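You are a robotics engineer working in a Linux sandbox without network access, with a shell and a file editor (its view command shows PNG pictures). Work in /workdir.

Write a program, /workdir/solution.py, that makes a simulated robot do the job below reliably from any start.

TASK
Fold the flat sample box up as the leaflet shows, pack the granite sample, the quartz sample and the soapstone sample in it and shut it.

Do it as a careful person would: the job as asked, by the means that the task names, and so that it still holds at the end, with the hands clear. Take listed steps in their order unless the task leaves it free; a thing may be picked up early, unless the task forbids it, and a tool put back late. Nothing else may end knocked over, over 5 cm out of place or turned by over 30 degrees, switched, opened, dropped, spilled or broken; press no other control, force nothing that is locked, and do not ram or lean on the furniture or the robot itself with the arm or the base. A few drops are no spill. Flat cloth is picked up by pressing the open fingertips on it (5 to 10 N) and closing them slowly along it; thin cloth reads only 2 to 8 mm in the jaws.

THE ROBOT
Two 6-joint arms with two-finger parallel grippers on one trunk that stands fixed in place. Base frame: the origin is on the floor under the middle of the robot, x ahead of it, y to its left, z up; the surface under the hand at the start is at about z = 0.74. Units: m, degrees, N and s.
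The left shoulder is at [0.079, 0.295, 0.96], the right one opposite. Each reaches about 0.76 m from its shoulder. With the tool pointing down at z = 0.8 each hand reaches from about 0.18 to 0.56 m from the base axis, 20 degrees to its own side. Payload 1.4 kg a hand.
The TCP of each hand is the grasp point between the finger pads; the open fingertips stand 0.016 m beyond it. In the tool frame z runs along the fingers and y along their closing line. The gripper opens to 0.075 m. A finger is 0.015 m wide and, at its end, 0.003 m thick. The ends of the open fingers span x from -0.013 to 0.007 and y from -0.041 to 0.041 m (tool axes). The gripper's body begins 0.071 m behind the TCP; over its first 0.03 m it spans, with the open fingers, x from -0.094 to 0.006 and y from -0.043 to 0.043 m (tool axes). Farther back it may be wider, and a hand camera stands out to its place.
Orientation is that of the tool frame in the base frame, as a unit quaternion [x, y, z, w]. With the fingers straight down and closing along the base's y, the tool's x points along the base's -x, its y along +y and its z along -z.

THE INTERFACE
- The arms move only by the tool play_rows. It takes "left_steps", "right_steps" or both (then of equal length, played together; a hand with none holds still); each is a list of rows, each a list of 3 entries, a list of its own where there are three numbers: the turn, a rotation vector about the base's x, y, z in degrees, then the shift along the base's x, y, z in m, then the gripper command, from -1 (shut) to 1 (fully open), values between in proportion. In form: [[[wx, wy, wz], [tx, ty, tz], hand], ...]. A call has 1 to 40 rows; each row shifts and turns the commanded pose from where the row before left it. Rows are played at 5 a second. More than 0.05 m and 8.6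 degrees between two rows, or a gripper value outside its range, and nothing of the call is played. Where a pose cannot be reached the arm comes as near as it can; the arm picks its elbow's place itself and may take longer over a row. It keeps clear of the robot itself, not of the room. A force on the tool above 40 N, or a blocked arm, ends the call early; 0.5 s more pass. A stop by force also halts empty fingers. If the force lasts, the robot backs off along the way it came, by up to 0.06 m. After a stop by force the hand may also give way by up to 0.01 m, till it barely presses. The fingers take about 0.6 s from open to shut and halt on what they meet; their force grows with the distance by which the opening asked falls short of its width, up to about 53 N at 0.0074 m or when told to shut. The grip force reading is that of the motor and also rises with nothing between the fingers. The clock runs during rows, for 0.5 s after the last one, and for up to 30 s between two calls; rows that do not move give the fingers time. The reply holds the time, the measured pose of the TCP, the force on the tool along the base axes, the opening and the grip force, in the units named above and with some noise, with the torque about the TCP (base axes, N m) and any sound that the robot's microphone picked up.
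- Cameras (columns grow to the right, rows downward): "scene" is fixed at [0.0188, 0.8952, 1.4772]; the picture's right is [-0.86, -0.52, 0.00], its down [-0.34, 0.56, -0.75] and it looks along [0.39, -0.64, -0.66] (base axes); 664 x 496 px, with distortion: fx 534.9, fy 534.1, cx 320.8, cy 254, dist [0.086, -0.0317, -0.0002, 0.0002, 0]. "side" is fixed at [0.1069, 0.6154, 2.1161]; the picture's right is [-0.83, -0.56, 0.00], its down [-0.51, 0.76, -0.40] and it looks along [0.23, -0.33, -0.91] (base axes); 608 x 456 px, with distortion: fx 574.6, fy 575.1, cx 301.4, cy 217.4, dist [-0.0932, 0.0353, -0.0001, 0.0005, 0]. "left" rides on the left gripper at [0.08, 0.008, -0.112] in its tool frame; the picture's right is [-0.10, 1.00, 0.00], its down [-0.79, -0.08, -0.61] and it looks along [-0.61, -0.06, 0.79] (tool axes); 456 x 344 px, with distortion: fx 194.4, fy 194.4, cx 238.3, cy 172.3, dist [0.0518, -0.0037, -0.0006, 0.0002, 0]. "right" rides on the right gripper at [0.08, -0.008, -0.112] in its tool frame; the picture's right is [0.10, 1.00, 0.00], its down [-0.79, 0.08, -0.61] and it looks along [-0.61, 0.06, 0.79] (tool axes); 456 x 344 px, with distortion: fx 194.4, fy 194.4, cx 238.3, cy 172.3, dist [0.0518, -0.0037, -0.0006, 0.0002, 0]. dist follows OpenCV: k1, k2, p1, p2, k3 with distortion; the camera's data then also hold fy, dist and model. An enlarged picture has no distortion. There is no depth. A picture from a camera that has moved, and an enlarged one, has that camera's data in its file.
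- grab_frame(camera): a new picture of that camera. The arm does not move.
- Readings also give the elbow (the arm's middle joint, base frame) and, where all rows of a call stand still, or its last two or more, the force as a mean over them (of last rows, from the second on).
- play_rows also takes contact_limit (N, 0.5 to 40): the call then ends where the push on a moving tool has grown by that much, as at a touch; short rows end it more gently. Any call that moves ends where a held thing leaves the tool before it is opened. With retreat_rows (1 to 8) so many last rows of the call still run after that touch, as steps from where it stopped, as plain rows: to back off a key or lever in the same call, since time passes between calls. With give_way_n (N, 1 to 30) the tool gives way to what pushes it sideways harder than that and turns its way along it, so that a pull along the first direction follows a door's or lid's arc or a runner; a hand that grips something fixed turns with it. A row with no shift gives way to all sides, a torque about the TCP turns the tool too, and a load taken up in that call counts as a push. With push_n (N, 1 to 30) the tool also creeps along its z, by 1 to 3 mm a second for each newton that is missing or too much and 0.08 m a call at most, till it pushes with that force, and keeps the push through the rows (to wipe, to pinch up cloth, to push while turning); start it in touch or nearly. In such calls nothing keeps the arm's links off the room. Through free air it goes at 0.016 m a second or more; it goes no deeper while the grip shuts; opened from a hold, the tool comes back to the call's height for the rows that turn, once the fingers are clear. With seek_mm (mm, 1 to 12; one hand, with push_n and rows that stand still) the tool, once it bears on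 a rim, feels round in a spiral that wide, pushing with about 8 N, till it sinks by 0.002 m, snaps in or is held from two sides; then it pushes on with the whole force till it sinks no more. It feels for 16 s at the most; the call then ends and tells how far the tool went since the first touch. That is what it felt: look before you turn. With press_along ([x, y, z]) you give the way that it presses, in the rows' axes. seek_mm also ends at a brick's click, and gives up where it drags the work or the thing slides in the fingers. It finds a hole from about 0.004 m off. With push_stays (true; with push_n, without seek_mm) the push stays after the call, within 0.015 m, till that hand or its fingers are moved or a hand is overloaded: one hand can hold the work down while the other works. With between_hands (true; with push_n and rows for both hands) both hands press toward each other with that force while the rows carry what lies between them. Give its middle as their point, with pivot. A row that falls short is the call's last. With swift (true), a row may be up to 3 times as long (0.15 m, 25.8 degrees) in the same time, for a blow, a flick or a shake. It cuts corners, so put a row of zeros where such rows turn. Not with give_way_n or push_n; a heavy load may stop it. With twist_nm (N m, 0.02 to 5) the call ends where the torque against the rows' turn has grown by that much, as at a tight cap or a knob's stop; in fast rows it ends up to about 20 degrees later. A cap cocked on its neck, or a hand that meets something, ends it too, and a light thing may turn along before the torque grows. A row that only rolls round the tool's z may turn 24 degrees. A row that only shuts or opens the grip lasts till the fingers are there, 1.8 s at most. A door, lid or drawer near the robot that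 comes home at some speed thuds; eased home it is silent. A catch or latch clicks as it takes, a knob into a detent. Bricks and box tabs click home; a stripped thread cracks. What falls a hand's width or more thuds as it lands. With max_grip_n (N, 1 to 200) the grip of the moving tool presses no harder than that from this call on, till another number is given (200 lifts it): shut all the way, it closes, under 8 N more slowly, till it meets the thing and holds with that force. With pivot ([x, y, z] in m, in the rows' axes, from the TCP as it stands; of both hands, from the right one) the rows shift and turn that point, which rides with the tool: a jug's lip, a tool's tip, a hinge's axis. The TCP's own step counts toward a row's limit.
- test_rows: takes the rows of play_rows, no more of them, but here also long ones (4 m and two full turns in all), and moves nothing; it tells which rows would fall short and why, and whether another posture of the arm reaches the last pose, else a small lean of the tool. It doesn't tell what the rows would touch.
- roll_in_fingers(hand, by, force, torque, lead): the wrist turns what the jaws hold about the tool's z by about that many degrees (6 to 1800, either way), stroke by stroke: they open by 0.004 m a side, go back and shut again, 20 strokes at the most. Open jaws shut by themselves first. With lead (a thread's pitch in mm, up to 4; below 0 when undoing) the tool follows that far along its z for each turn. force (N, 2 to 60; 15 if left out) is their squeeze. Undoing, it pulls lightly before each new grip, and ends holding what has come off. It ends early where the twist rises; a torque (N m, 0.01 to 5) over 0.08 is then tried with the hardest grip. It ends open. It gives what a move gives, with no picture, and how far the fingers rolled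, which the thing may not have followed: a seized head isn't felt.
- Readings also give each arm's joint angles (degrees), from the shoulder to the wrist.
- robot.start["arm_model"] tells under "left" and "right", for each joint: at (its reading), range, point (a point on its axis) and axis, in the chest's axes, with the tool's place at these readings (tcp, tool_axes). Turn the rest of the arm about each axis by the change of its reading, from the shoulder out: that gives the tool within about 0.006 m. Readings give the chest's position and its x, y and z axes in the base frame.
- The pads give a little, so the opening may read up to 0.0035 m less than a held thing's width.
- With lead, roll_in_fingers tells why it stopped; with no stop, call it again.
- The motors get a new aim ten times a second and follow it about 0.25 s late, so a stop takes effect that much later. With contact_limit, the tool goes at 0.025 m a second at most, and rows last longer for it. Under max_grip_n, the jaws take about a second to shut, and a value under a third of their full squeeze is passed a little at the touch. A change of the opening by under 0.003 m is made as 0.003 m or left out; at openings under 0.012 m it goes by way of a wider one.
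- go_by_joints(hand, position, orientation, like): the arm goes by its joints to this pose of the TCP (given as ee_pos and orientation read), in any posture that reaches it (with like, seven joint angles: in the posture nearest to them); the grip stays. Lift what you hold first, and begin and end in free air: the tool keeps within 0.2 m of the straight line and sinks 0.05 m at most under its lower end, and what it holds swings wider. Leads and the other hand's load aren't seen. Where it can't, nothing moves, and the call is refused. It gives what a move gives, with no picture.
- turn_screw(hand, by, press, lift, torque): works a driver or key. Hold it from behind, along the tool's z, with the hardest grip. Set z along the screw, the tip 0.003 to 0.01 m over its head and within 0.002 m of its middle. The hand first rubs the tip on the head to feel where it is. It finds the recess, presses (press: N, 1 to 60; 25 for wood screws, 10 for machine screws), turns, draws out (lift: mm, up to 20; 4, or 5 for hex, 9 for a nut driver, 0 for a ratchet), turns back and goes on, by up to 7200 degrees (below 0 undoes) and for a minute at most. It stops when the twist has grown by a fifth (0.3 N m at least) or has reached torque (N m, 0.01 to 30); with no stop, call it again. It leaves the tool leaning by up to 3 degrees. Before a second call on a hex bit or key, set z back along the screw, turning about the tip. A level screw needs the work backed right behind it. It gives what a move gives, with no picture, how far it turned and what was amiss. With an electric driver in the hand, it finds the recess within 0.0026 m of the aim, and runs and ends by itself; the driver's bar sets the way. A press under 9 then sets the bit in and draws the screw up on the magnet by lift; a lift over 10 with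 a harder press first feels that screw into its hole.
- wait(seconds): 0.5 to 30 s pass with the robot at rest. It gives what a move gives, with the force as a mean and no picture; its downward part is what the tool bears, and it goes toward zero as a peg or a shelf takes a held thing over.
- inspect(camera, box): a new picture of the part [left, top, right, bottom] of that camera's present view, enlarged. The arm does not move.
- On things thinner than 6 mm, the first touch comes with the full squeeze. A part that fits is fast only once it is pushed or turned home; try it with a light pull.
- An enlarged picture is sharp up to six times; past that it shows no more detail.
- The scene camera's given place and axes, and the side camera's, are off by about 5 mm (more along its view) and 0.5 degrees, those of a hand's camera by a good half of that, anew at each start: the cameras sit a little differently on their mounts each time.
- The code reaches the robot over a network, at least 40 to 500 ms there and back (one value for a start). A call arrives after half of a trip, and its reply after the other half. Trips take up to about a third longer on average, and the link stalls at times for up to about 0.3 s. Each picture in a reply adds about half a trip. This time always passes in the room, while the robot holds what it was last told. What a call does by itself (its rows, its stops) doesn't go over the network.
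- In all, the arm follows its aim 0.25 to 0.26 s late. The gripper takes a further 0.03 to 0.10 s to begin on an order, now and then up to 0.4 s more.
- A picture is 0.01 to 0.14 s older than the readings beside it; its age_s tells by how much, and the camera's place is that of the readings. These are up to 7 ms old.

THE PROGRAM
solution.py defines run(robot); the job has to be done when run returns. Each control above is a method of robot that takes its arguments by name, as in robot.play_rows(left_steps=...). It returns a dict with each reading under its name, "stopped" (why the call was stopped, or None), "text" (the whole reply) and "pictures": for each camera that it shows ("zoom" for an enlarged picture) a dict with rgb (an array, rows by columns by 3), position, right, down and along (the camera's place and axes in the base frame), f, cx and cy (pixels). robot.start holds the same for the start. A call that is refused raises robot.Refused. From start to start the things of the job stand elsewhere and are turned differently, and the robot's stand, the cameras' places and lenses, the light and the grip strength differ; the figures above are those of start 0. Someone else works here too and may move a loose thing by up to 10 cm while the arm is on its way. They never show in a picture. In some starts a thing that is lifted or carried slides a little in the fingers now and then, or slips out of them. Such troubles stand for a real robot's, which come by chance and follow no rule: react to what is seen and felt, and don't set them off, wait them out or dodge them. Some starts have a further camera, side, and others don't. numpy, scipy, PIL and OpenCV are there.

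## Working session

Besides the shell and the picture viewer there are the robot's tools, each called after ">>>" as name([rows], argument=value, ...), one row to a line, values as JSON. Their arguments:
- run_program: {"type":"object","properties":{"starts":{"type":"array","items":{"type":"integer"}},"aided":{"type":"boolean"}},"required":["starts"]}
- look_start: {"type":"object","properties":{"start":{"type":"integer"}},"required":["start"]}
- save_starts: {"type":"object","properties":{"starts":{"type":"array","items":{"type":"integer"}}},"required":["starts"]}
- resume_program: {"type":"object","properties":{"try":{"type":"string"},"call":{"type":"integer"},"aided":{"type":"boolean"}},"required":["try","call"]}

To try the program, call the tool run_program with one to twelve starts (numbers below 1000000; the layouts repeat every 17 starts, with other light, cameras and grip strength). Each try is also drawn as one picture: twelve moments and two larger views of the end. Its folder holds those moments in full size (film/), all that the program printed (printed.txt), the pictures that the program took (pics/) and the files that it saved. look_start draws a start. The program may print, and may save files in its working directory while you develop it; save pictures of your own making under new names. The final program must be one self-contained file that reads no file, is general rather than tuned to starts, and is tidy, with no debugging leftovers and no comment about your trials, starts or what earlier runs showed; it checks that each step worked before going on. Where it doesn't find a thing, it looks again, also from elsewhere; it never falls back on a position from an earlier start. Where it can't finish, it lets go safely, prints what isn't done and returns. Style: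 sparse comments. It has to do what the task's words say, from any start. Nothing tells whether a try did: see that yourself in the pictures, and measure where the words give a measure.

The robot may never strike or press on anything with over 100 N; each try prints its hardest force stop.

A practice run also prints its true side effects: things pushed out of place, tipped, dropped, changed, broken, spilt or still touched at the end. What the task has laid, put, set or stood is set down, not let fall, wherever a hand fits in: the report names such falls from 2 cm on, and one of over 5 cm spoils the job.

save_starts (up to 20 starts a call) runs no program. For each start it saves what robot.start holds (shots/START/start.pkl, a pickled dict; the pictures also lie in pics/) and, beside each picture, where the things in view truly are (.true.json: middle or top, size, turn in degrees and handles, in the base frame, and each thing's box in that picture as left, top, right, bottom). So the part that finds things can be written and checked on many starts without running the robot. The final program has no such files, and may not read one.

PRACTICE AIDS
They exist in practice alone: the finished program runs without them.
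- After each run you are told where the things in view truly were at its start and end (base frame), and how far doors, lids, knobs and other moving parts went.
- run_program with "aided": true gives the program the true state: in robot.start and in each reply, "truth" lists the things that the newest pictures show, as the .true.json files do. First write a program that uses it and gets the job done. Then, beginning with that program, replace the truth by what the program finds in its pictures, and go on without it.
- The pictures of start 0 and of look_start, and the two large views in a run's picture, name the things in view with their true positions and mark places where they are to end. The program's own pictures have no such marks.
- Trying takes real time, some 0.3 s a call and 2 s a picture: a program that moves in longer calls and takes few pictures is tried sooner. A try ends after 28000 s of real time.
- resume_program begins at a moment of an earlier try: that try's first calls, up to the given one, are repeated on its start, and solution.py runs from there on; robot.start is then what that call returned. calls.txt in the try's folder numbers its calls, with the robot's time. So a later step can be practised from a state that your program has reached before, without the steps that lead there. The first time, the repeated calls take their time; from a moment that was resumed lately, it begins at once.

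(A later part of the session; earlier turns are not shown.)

```bash
cd /workdir; cat src/f_motion.py src/g_plan.py src/h_work.py
```

```text
# ---------------------------------------------------------------- motion

OPEN = 0.075
STRAIN = np.radians(16)     # a joint that trails its command by much more counts as blocked


def fingertip(side, gap, x=0.):
    """Inner corner of a fingertip in the tool frame."""
    return np.array([x, side * gap / 2, TIP])


class Way:
    """A true pose of the tool, with its opening and the pushes that it is to give."""

    def __init__(self, R, point, at=(0, 0, 0), gap=None, pushes=()):
        self.R, self.p, self.gap, self.pushes = R, point - R @ at, gap, pushes

    def moved(self, shift, gap=None):
        return Way(self.R, self.p + shift, gap=self.gap if gap is None else gap)

    def pushing(self, at, force):
        return Way(self.R, self.p, gap=self.gap, pushes=[*self.pushes, (at, force)])

    @property
    def tip(self):
        return self.p + self.R[:, 2] * TIP


class Hand:
    """Turns true poses into commands for a soft arm, and its readings into joint angles."""

    def __init__(self, start, name):
        self.name, self.arm = name, Arm(start, name)
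        self.lead, self.load, self.asked = np.zeros(6), np.zeros(6), OPEN
        self.read(start)
        self.halt()
        camera = View(start['pictures'][name])
        p, R = self.pose
        self.mount = R.T @ (camera.p - p), R.T @ camera.R

    def read(self, reply):
        if self.name + '_ee_pos' in reply:
            R = Rotation.from_quat(reply[self.name + '_orientation']).as_matrix()
            self.pose = np.array(reply[self.name + '_ee_pos']), R
            self.q = (self.arm.ik(*self.pose)[0] + np.radians(reply[self.name + '_joint angles'])[self.arm.joints]) / 2
            self.gap, self.squeeze = reply[self.name + '_opening'], reply[self.name + '_gripper_force']
            self.force = np.array(reply[self.name + '_contact_force'])

    def halt(self, aim=None):
        self.aim, self.goal, self.trim = self.q if aim is None else aim, self.q, np.zeros(6)
        self.load = SERVO * (self.aim - self.q)

    def relax(self):
        """At rest in free air, the command can be no farther from the readings than friction allows."""
        self.aim = self.q + np.clip(self.aim - self.q, -2 * FRICTION, 2 * FRICTION)

    @property
    def posture(self):
        lag = self.goal - self.q
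        load = self.load + SERVO * (lag - np.clip(lag, -FRICTION / 2, FRICTION / 2))
        return self.q + self.arm.sag(self.q) - PLAY * self.lead - GEAR * load

    def command(self, q, pushes=()):
        self.load = self.arm.torque(q, pushes)
        self.load /= max(1, abs(self.load / SERVO).max() / STRAIN)
        goal = q - self.arm.sag(q) + GEAR * self.load
        self.lead = np.clip(self.lead + (goal - self.goal) / np.radians(.15), -1, 1)
        self.goal = goal
        return goal + self.load / SERVO + (.9 * FRICTION + PLAY) * self.lead + self.trim

    def step(self, q):
        (p0, R0), (p1, R1) = self.arm.fk(self.aim), self.arm.fk(q)
        self.aim = q
        return np.degrees(rlog(R1 @ R0.T)), p1 - p0


class Body:
    """The robot's two hands and its cameras."""

    def __init__(self, robot):
        self.robot = robot
        self.hands = {name: Hand(robot.start, name) for name in SIDE}
        self.fixed = {name: View(picture) for name, picture in robot.start['pictures'].items() if name not in SIDE}
        self.world = World({n: h.arm for n, h in self.hands.items()}, {n: h.posture for n, h in self.hands.items()})
        self.tables, self.jammed = {}, False

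    def call(self, control, **arguments):
        reply = getattr(self.robot, control)(**arguments)
        for hand in self.hands.values():
            hand.read(reply)
        return reply

    def here(self, name):
        hand = self.hands[name]
        p, R = self.world.tool(name, hand.posture)
        return Way(R, p, gap=hand.asked)

    def play(self, aims, pace=.02, turn=6., **options):
        """Play joint aims and openings, as many for each hand; tells whether all were played."""
        rows, passed = {name: [] for name in aims}, {name: [(self.hands[name].aim, self.hands[name].asked)] for name in aims}
        for row in zip(*aims.values()):
            moves = [self.hands[name].step(q) for name, (q, _) in zip(aims, row)]
            n = int(max(max(norm(w) / turn, norm(d) / pace) for w, d in moves)) + 1
            for name, (q, gap), (w, d) in zip(aims, row, moves):
                hand = self.hands[name]
                gaps = np.linspace(hand.asked, hand.asked if gap is None else np.clip(gap, 0, OPEN), n + 1)[1:]
                rows[name] += [[(w / n).tolist(), (d / n).tolist(), float(2 * g / OPEN - 1)] for g in gaps]
                passed[name] += zip(np.linspace(passed[name][-1][0], q, n + 1)[1:], gaps)
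                hand.asked = gaps[-1]
        total = len(next(iter(rows.values())))
        for part in np.array_split(np.arange(total), (total + 39) // 40):
            reply = self.call('play_rows', **{name + '_steps': rows[name][part[0]:part[-1] + 1] for name in rows}, **options)
            self.jammed = bool(reply['stopped']) and 'left the tool' not in reply['stopped']
            short = {key.split()[0]: str(reply[key]) for key in reply if 'out of reach' in key}
            if reply['stopped'] or short:
                last = re.search(r'row (\d+)', reply['stopped'] or ' '.join(short.values()))
                i = part[0] + (min(int(last[1]), len(part)) if last else len(part))
                for name in rows:
                    (before, _), (aim, self.hands[name].asked) = passed[name][i - 1:i + 1]
                    self.hands[name].halt((before + aim) / 2 if name in short else aim)
                for name in SIDE if reply['stopped'] else ():
                    self.hands[name].halt()
                return False
        return True

    def follow(self, paths, **options):
        aims = {}
        for name, ways in paths.items():
            aims[name] = []
            for way in ways:
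                q, margin = self.world.joints(name, way.p, way.R)
                if margin < -3:
                    raise Trouble('the %s hand cannot reach its work' % name)
                aims[name].append((q, way))
        return self.play({name: [(self.hands[name].command(q, way.pushes), way.gap) for q, way in aims[name]]
                          for name in aims}, **options)

    def glide(self, name, way, step=.012, **options):
        """Move on a straight line, easing the pushes in."""
        here = self.here(name)
        w = rlog(way.R @ here.R.T)
        n = int(max(norm(way.p - here.p) / step, norm(w) / .1)) + 1
        ways = [Way(rexp(w * t) @ here.R, here.p + (way.p - here.p) * t, gap=way.gap, pushes=way.pushes)
                for t in np.linspace(0, 1, n + 1)[1:]]
        return self.follow({name: ways}, **options)

    def settle(self, name, way, tolerance=.0008):
        """Work the friction's lag out of a pose in free air."""
        hand = self.hands[name]
        self.glide(name, way)
        for _ in range(3):
            here = self.here(name)
            if norm(here.p - way.p) + .05 * norm(rlog(here.R @ way.R.T)) < tolerance:
                break
            miss = self.world.joints(name, way.p, way.R)[0] - hand.posture
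            off = abs(miss) > np.radians(.07)
            stuck = off & (miss * hand.lead > 0)
            hand.trim += np.clip(miss, -.02, .02) * np.where(stuck, 1, .5 * off)
            hand.lead = np.where(off, np.sign(miss), hand.lead)
            self.follow({name: [way]})

    def jaws(self, name, gap, rows=1, **options):
        return self.play({name: [(self.hands[name].aim, gap)] * rows}, **options)

    def view(self, name, picture):
        view = View(picture)
        view.name, view.table = name, self.tables.get(name, view.table)
        view.mount = self.hands[name].mount if name in SIDE else (self.fixed[name].p, self.fixed[name].R)
        view.postures = {n: (h.posture, h.gap) for n, h in self.hands.items()}
        return self.world.aim(view)

    def picture(self, name, around=None):
        """A picture of a camera, enlarged to the given points if there are any."""
        if around is None:
            return self.view(name, self.call('grab_frame', camera=name)['pictures'][name])
        camera = self.fixed[name]
        uv = camera.project(around)
        low, high = np.clip(uv.min(0) - 12, 0, camera.size - 60), np.clip(uv.max(0) + 12, 60, camera.size)
        reply = self.call('inspect', camera=name, box=[int(v) for v in np.r_[low, np.maximum(high, low + 60)]])
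        return self.view(name, reply['pictures']['zoom'])
# ---------------------------------------------------------------- clearance and travel

class Planner(Body):
    """Keeps the arms off the table, the card, the other things and each other."""

    def solid(self, name, q, gap):
        p, R = self.world.tool(name, q)
        centres, radii = self.hands[name].arm.link_balls(q)
        points = (SHUT_CLOUD + CLOUD_SPREAD * gap) @ R.T + p
        return np.vstack([points, centres]), np.r_[np.zeros(len(points)), radii]

    def standing(self, name):
        return self.solid(name, self.hands[name].posture, self.hands[name].gap)

    def clearance(self, solid, box, other=None, working=False):
        """Least distance to anything; the fingers of a working hand may touch the card and the table."""
        P, r = solid
        n = len(SHUT_CLOUD)
        body = np.r_[SHUT_CLOUD[:, 2] < -.05 if working else np.ones(n, bool), np.ones(len(P) - n, bool)]
        card = box.distance(P[body]) - r[body]
        moving = np.r_[:n, n + 8:len(P)]
        mount = norm(np.maximum(P[moving][:, ::2] - [.14, .93], 0)) - r[moving]
        things = np.where(body, self.room.distance(P), self.room.distance(P, tall=True)) - r
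        least = min(card.min(), (P[body, 2] - r[body]).min() - TABLE, mount.min(), things.min(),
                    (cdist(P[:n], P[n:n + 6]) - r[n:n + 6]).min())
        if other is not None:
            least = min(least, (cdist(P, other[0]) - r[:, None] - other[1]).min() - .025)
        return least

    def rate(self, name, ways, boxes, other=None, enough=-9.):
        """How comfortably a hand can take these poses: 1 is ample, below 0 it cannot."""
        joints = [self.world.joints(name, way.p, way.R) for way in ways]
        worth = min(1., min(margin for _, margin in joints) / 12)
        for (q, _), way, box in zip(joints, ways, itertools.cycle(boxes)):
            if worth > enough:
                worth = min(worth, self.clearance(self.solid(name, q, way.gap), box, other, True) / .015)
        return worth

    def travel(self, name, way):
        """Go through free air, by way of higher poses where the direct way is not clear."""
        hand, box, other = self.hands[name], self.world.box, self.standing(OTHER[name])
        gap = max(hand.gap, hand.asked if way.gap is None else way.gap)
        ends = [hand.posture, self.world.joints(name, way.p, way.R)[0]]

        def free(q):
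            return self.clearance(self.solid(name, q, gap), box, other)

        def between(stops):
            return [a + (b - a) * t for a, b in zip(stops, stops[1:])
                    for t in np.linspace(0, 1, int(abs(b - a).max() / .08) + 2)[1:]]

        def raised(q, by):
            return q - np.radians(by) * np.array([0, 1, .3, -1.3 if q[3] + np.radians(by) < 1.2 else 0, 0, 0])

        routes = [ends] + [[ends[0], raised(ends[0], a), raised(ends[1], b), ends[1]]
                           for a, b in ((6, 6), (12, 12), (4, 20), (20, 4), (20, 20), (30, 30), (42, 42))]
        for base in (ends[0][0], ends[1][0], (ends[0][0] + ends[1][0]) / 2):
            for roll in (ends[0][5], ends[1][5]):
                high = np.r_[base, np.radians([-10, 85, 55, 90]), roll]
                routes.append([ends[0], raised(ends[0], 15), high, raised(ends[1], 15), ends[1]])
        floor = [free(q) - .003 for q in ends]
        best = None
        for route in routes:
            qs = between(route)
            spare = min(free(q) - min(.025, *[f + .04 * abs(q - e).max() for f, e in zip(floor, ends)]) for q in qs)
            if best is None or spare > best[0]:
                best = spare, qs
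            if spare > 0:
                break
        if best[0] < -.02:
            raise Trouble('the %s hand finds no free way' % name)
        if not self.play({name: [(hand.command(q), way.gap) for q in best[1]]}, pace=.04, turn=8):
            raise Trouble('the %s hand was stopped on its way' % name)
        relax_log(self, name)  #dbg
        hand.relax()
# ---------------------------------------------------------------- skills

NEAR, FAR = (0, 95, 75), (10, 85, 65)
PARKING = {'left': -62, 'right': -10}


def keyed(keys, steps):
    """Rows that lead from the first key through the others, with so many steps for each stretch."""
    keys = np.array(keys, float)
    return [a + (b - a) * t for a, b, n in zip(keys, keys[1:], itertools.cycle(steps)) for t in np.linspace(0, 1, n + 1)[1:]]


def foremost(R, along):
    """The point of the shut fingertips that leads in a direction."""
    w = np.clip(R.T @ along / .1, -1, 1)
    return np.array([.007 * w[0], .003 * w[1], TIP])


class Worker(Planner):
    """Looking, choosing a stance, pinning the card with one hand and working on it with the other."""

    def __init__(self, robot):
        super().__init__(robot)
        self.hold = None        # the hand that pins the card, and its pose
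        self.shapes = ()        # the shapes that the fold in hand may have been left in

    @property
    def box(self):
        return self.world.box

    def pictures(self, cameras, around):
        return [self.picture(c, None if c in SIDE else around) for c in cameras if c in SIDE or c in self.fixed]

    def look(self, *cameras, loose=1., shapes=()):
        """Correct the estimate by new pictures; where they do not fit it, the fixed cameras are asked too."""
        views = self.pictures(cameras, self.box.rim())
        self.world.disturb(.003 * loose, 1.2 * loose)
        if not self.world.update(views, shapes):
            views += self.pictures(set(self.fixed) - set(cameras), self.box.rim())
            if not self.world.update(views, shapes):
                raise Trouble('the box is not where it was')

    def check(self, cameras, expected, doubt=5):
        """See how the fold in hand has turned out."""
        for name, angle in expected.items():
            self.world.expect(name, angle, doubt)
        self.look(*cameras, loose=1.7, shapes=self.shapes)

    def lookout(self, name, turn, pitch=NEAR):
        p, R = self.world.tool(name, np.radians([turn, *pitch, 90, 0]))
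        return Way(R, p)

    def parked(self, name):
        return self.solid(name, np.radians([PARKING[name], *NEAR, 90, 0]), OPEN)

    def park(self, name):
        way = self.lookout(name, PARKING[name])
        if norm(self.here(name).p - way.p) > .03:
            self.travel(name, way)

    def withdraw(self, name, shift=.06 * Z):
        """Take a hand out of touch, as far as it can reach."""
        self.hands[name].trim *= 0
        here = self.here(name)
        for share in (1, .75, .5, .25):
            if self.world.joints(name, here.p + shift * share, here.R)[1] > 1:
                return self.glide(name, here.moved(shift * share), step=.02)

    def choose(self, options, boxes, other=None):
        """The best of the options (cost, hand, ways, stance): its worth, hand, stance and ways."""
        best = -9, None, None, None
        for cost, name, ways, stance in sorted(options, key=lambda option: option[0]):
            if 1 - cost > best[0]:
                worth = self.rate(name, ways, boxes, other or self.parked(OTHER[name]), best[0] + cost) - cost
                if worth > best[0]:
                    best = worth, name, stance, ways
        return best

    def swept(self, name, ways):
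        solids = [self.solid(name, self.world.joints(name, way.p, way.R)[0], way.gap) for way in ways]
        P, r = (np.concatenate(column) for column in zip(*solids))
        kept = np.unique(np.c_[np.round(P / .02), r], axis=0, return_index=True)[1]
        return P[kept], r[kept]

    def plan_hold(self, name, box, spots, leans, gap, force, other):
        """The best way of pinning the flat card at one of the spots: its worth and the pose."""
        rim = box.rim()
        upright, options = rim[rim[:, 2] > TABLE + .012], []
        for (u, v), lean, heading, k in itertools.product(spots, leans, range(0, 360, 20), (1, -1)):
            d = np.array([cos(heading), sin(heading), 0])
            if d @ unit(box.at(u, v) - self.hands[name].arm.points[0]) < .3:
                continue
            z, across = d * sin(lean) - Z * cos(lean), np.cross(Z, d)
            for y in [across] if gap else [across, np.cross(z, across)]:
                R = frame(z, k * y)
                at = foremost(R, -Z)
                way = Way(R, box.at(u, v, THICK), at=at, gap=gap, pushes=[(at, -Z * force)])
                room = finger_distance((upright - way.p) @ R, gap).min() / .015
                options.append((lean / 300 + max(0, 1 - room), name, [way], way))
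        worth, _, way, _ = self.choose(options, [box], other)
        return worth, way

    def pin(self, name, way):
        self.travel(name, way.moved(Z * .05))
        self.look(name)
        self.glide(name, way.moved(Z * .008))
        self.follow({name: [way.moved(0 * Z), way, way]}, pace=.01)
        self.hold = name, way

    def unpin(self):
        if self.hold:
            (name, way), self.hold = self.hold, None
            self.follow({name: [way.moved(0 * Z)]})
            self.withdraw(name)
            self.park(name)

    def work(self, name, ways, **options):
        """Follow the ways while the other hand, if it pins the card, takes up their pushes."""
        paths = {name: ways}
        if self.hold:
            holder, pin = self.hold
            paths[holder] = [pin.pushing(pin.pushes[0][0], -.5 * sum(f for _, f in way.pushes) * (X + Y)) for way in ways]
        if not self.follow(paths, **options) and self.jammed:
            raise Trouble('the %s hand met too much resistance' % name)

    def stroke(self, name, ways, every=2, most=3., gain=.5, pace=.01):
        """Work along the ways, pushing harder where the fingertips fall behind."""
        hand, extra = self.hands[name], np.zeros(3)
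        for i in range(0, len(ways), every):
            part = [way.pushing(Z * TIP, extra) for way in ways[i:i + every]]
            self.work(name, part, pace=pace)
            miss = part[-1].tip - self.here(name).tip
            trace(self, name, i, miss, extra)  #dbg
            p, R, P, A = hand.arm.chain(hand.q)
            J = np.cross(A, p + R @ Z * TIP - P)
            extra = extra + gain * np.linalg.solve(J.T @ (J / SERVO[:, None]), miss)
            extra *= min(1, most / max(norm(extra), 1e-9))

    def let_go(self):
        """Open, back off and park both hands from wherever they are."""
        self.hold = None
        for hand in self.hands.values():
            hand.halt()
        for name in sorted(SIDE, key=lambda name: -self.here(name).p[2]):
            hand = self.hands[name]
            try:
                self.jaws(name, hand.gap + .012, rows=3, max_grip_n=200)
                if self.clearance(self.standing(name), self.box) < .03:
                    self.withdraw(name, -self.here(name).R[:, 2] * .03)
                    self.withdraw(name)
                self.park(name)
            except (Trouble, self.robot.Refused):
                hand.halt()
```

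```bash
cd /workdir; cat src/i_ways.py
```

```text
# ---------------------------------------------------------------- finger paths, in the box's frame

EARS = [name for name in NAMES if 'ear' in name]
SPRING = (13, 170), (0, 97)     # bend given, angle kept


class Lever:
    """One finger pins the parent panel while the other takes the free edge round the crease."""
    TILT = 35

    def __init__(self, box, name, stance, rest):
        along, self.skew, self.k = stance
        self.pivot, self.axis, self.out = box.hinge(name)
        self.depth, self.rest = .0428 if name in SIDE else .034, rest
        self.inset = min(self.depth + .003, OPEN - .006 - self.depth * cos(max(rest - 6, 0)))
        self.pin = self.pivot + self.axis * along - self.out * self.inset + Z * THICK / 2
        self.tilt = max(self.chord(rest)[0] - 21, -2.3)

    def reach(self):
        """The farthest bend. The hand turns with the edge, which slides on the pad only once it stands steep to it."""
        angle = next((a for a in range(60, 120) if self.shape(a)[0] >= self.TILT), 120)
        return 170 if angle - self.TILT >= 61 else angle

    def reached(self, way, gap):
        """The bend that an opening tells of, allowing for the pinning finger having crept."""
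        self.inset = max((self.pivot - way.p - way.R @ fingertip(-self.k, gap)) @ self.out, .02)
        return min(range(60, 176), key=lambda angle: abs(self.shape(angle)[1] - gap))

    def chord(self, angle):
        """Slope and length of the line from the pinning finger to the free edge."""
        x = self.inset + self.depth * cos(angle) + THICK / 2 * sin(angle)
        z = self.depth * sin(angle) - THICK / 2 * (1 + cos(angle))
        return np.degrees(np.arctan2(z, x)), np.hypot(x, z)

    def shape(self, angle):
        """Tilt and opening of the jaws that hold the panel at an angle."""
        slope, length = self.chord(angle)
        tilt = min(self.TILT, self.tilt + slope - self.chord(self.rest)[0])
        if angle > 90 + tilt:
            return tilt, (self.inset * sin(angle) + THICK / 2 * (1 + cos(angle))) / sin(angle - tilt)
        return tilt, length * cos(slope - tilt)

    def way(self, tilt, gap, up=0., press=0., seat=0., lift=0 * Z, pull=0.):
        R = rot(self.axis, tilt) @ rot(self.out, self.skew) @ frame(-Z, self.k * self.out)
        x = .007 * np.sign(-R[2, 0]) * min(1, abs(self.skew) / 3)
        inner, outer = fingertip(-self.k, gap, x), fingertip(self.k, gap, x)
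        return Way(R, self.pin + Z * (up + .003 * max(sin(tilt), 0)), at=inner, gap=gap,
                   pushes=[(inner, -Z * press - lift), (outer, lift - Z * seat - self.out * pull)])

    def bent(self, angle, squeezing=False):
        share = min(1, (angle - self.rest) / (5 + .6 * self.rest))
        way = self.way(*self.shape(angle), press=22, lift=rot(self.axis, angle) @ Z * 6 * share,
                       pull=np.interp(angle, (60, 130), (7, 3)) * share)
        way.gap = 0 if squeezing else way.gap - np.interp(angle, (70, 110), (.006, 0))
        return way


def pinch_way(box, name, u, v, heading, k, gap):
    """The jaws on both faces of a panel, pointing along it."""
    R = box.Rs[PANEL[name]]
    return Way(frame(R @ [cos(heading), sin(heading), 0], k * R[:, 2]), box.on(name, u, v), gap=gap)


def wall_way(box, stance, gap):
    wall, v, skew, k = stance
    return pinch_way(box, wall, SIDE[wall] * .134, v, 90 + SIDE[wall] * 90 + skew, k, gap)


def ear_ways(box, name, lean, angles):
    """One finger takes an ear round and squeezes it against its wall, which the other backs."""
    wall = name.split()[0]
    inward, out = -SIDE[wall] * box.u, box.v * (-1 if 'front' in name else 1)
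    k = -np.sign(frame(-Z, inward)[:, 0] @ out)
    R = rot(box.u, lean) @ frame(-Z, k * inward)
    root = box.folded({wall: 86}).on(wall, SIDE[wall] * .125, .0786 * (out @ box.v))
    ways = []
    for a in angles:
        across = .036 * sin(a) + .002 * (a > 90)
        gap = max(0, across + np.interp(a, (120, 155), (.01, .002)))
        push = (inward * cos(a) - out * sin(a)) * np.interp(a, (0, 60, 120, 150), (0, 1.3, 1.3, 0))
        ways.append(Way(R, root + inward * across + out * .036 * cos(a), at=[0, k * gap / 2, .004], gap=gap,
                        pushes=[(fingertip(k, gap), push)]))
    return ways


def front_axes(box, stance, tilt):
    skew, k = stance
    return rot(box.u, tilt) @ rot(box.v, skew) @ frame(-Z, k * box.v)


def front_way(box, stance, v, z, tilt, gap, inward=0., up=0., ask=None):
    """The outer fingertip at a place (mm) before the front wall."""
    at = fingertip(-stance[1], gap / 1000)
    return Way(front_axes(box, stance, tilt), box.at(0, v / 1000, z / 1000), at=at,
               gap=(gap if ask is None else ask) / 1000, pushes=[(at, box.v * inward + Z * up)])


LIFT = [(-179, .6, 12, 55, 0, -6), (-173, .6, 12, 55, 6, -6), (-173, 1, 12, 55, 5, 0), (-172, 8, 14, 55, 5, .6),
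        (-169, 20, 18, 55, 4.8, .6), (-160, 38, 22, 55, 4.5, .3), (-146, 55, 24, 55, 4, .3), (-131, 66, 24, 55, 3.5, .5)]
LEAVE = [(-150, 62, 24, 55, 1, 0), (-165, 70, 24, 55, 0, 0), (-200, 75, 24, 55, 0, 0)]

# Angles of front, top and inner wall; tilt; pushes across and along the inner wall; play of the jaws; backing push.
ROLL = np.array([(10, 1, 1, 35, 0, 0, -9, 0), (41, 3, 3, 35, 1.8, .5, -9, 0), (62, 6, 5, 22, 2.4, .5, -9, 0),
                 (87, 7, 6, 7, 2.8, .5, -9, 0), (90, 16, 12, 6, 6, .8, -9, 0), (90, 34, 12, 8, 6.2, 2, 0, 0),
                 (88, 54, 12, 12, 6.2, 2.8, 8, 0), (88, 78, 13, 14, 7, .3, 8, 0), (89, 86, 26, 10, 9, 0, 3, 1.5),
                 (90, 88, 48, 5, 8, 0, 0, 5), (90, 90, 68, 3, 8, 0, -1, 9), (90, 90, 90, 3, 9, 0, -2, 10)])


def roll_way(box, stance, front, top, inner, tilt, across, along, play, backing):
    """The inner finger takes the inner wall up and over, the outer one backs the front wall."""
    k, shaped = stance[1], box.folded({'front': front, 'top': top, 'inner': inner})
    _, d, n = shaped.Rs[PANEL['inner']].T
    p = shaped.on('inner', 0, -.1628, -THICK / 2 - .0102 * max(0, sin(min(98 - tilt - front - top - inner, 90))))
    apex = shaped.on('front', 0, -.1253, -THICK / 2)
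    back = np.interp(top + inner, (80, 100), (.003, 0))
    gap = np.clip(((p - apex) @ box.v - back + play / 1000) / cos(tilt), 0, OPEN)
    at = fingertip(k, gap + 2 * back)
    return Way(front_axes(box, stance, tilt), p, at=at, gap=gap,
               pushes=[(at, n * across + d * along), (fingertip(-k, gap) - Z * max(0, (apex - p)[2]), box.v * backing)])


def roll_keys(front, curl):
    """The rolling motion, taken up where the front wall and the curl of its two creases now stand."""
    totals = ROLL[:, :3].sum(1)
    keys = []
    for total in np.arange(front + curl, 274, 4.5):
        key = np.array([np.interp(total, totals, column) for column in ROLL.T])
        if key[1] + key[2] < curl:
            key[:3] = total - curl, curl / 2, curl / 2
        key[4:6] *= min(1, (total - front - curl) / 14)
        keys.append(key)
    return keys


def horn_way(box, lean, press=0., inward=0., up=0.):
    """Both fingertips on top of the front wall; their flat side guides the flap in."""
    at = np.array([-.007, 0, TIP])
    return Way(rot(box.u, lean) @ frame(-Z, box.u), box.at(0, -.0805, .0468 + up), at=at, gap=.04,
               pushes=[(at, -Z * press - box.v * inward), (X * .007, box.v * inward)])


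def stone_way(stone, stance, gap, up=0., press=0.):
    k, tilt = stance
    y = k * np.array([cos(stone.yaw), sin(stone.yaw), 0])
    R = rot(y, tilt) @ frame(-Z, y)
    return Way(R, stone.p + Z * (.004 + up), at=foremost(R, -Z) * (X + Z), gap=gap, pushes=[(0 * Z, -Z * press)])


def swing_way(box, stance, angle, gap, pull=0.):
    """The flap pinched, with the lid swung up about the foot of the back wall."""
    u, skew, k = stance
    flap = box.angle['flap'] + np.interp(angle, (0, 40, 100), (8, 4, -14))
    way = pinch_way(box.folded({'back': angle * .93, 'lid': angle * .07, 'flap': flap}), 'flap', u, .306, skew - 90, k, gap)
    r = unit(way.p - box.at(u, .0815))
    return way.pushing(0 * Z, (np.cross(box.u, r) * 1.3 + r) * pull * min(1, angle / 12))


SWEEP = [(185, 85, 0, 0), (150, 85, -.3, .2), (115, 84, -1.6, 0), (84, 82, -3, 0), (53, 80, -4, -1.5), (20, 79, -3, -2),
         (-10, 79, -2, -1.5)]


def sweep_way(box, stance, v, z, back, up, tilt=60):
    """The shut fingers at a place (mm) on the back of the lid."""
    u, heading, k = stance
    d = rot(Z, heading) @ -box.v
    R = frame(d * sin(tilt) - Z * cos(tilt), np.cross(Z, d)) @ rot(Z, 90 * k)
    at = foremost(R, np.cross(box.u, box.R @ [0, v - 81.5, z - 30]) * .003) * (Y + Z)
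    return Way(R, box.at(u, v / 1000, z / 1000), at=at, gap=0, pushes=[(at, box.R @ [0, back, up])])
```

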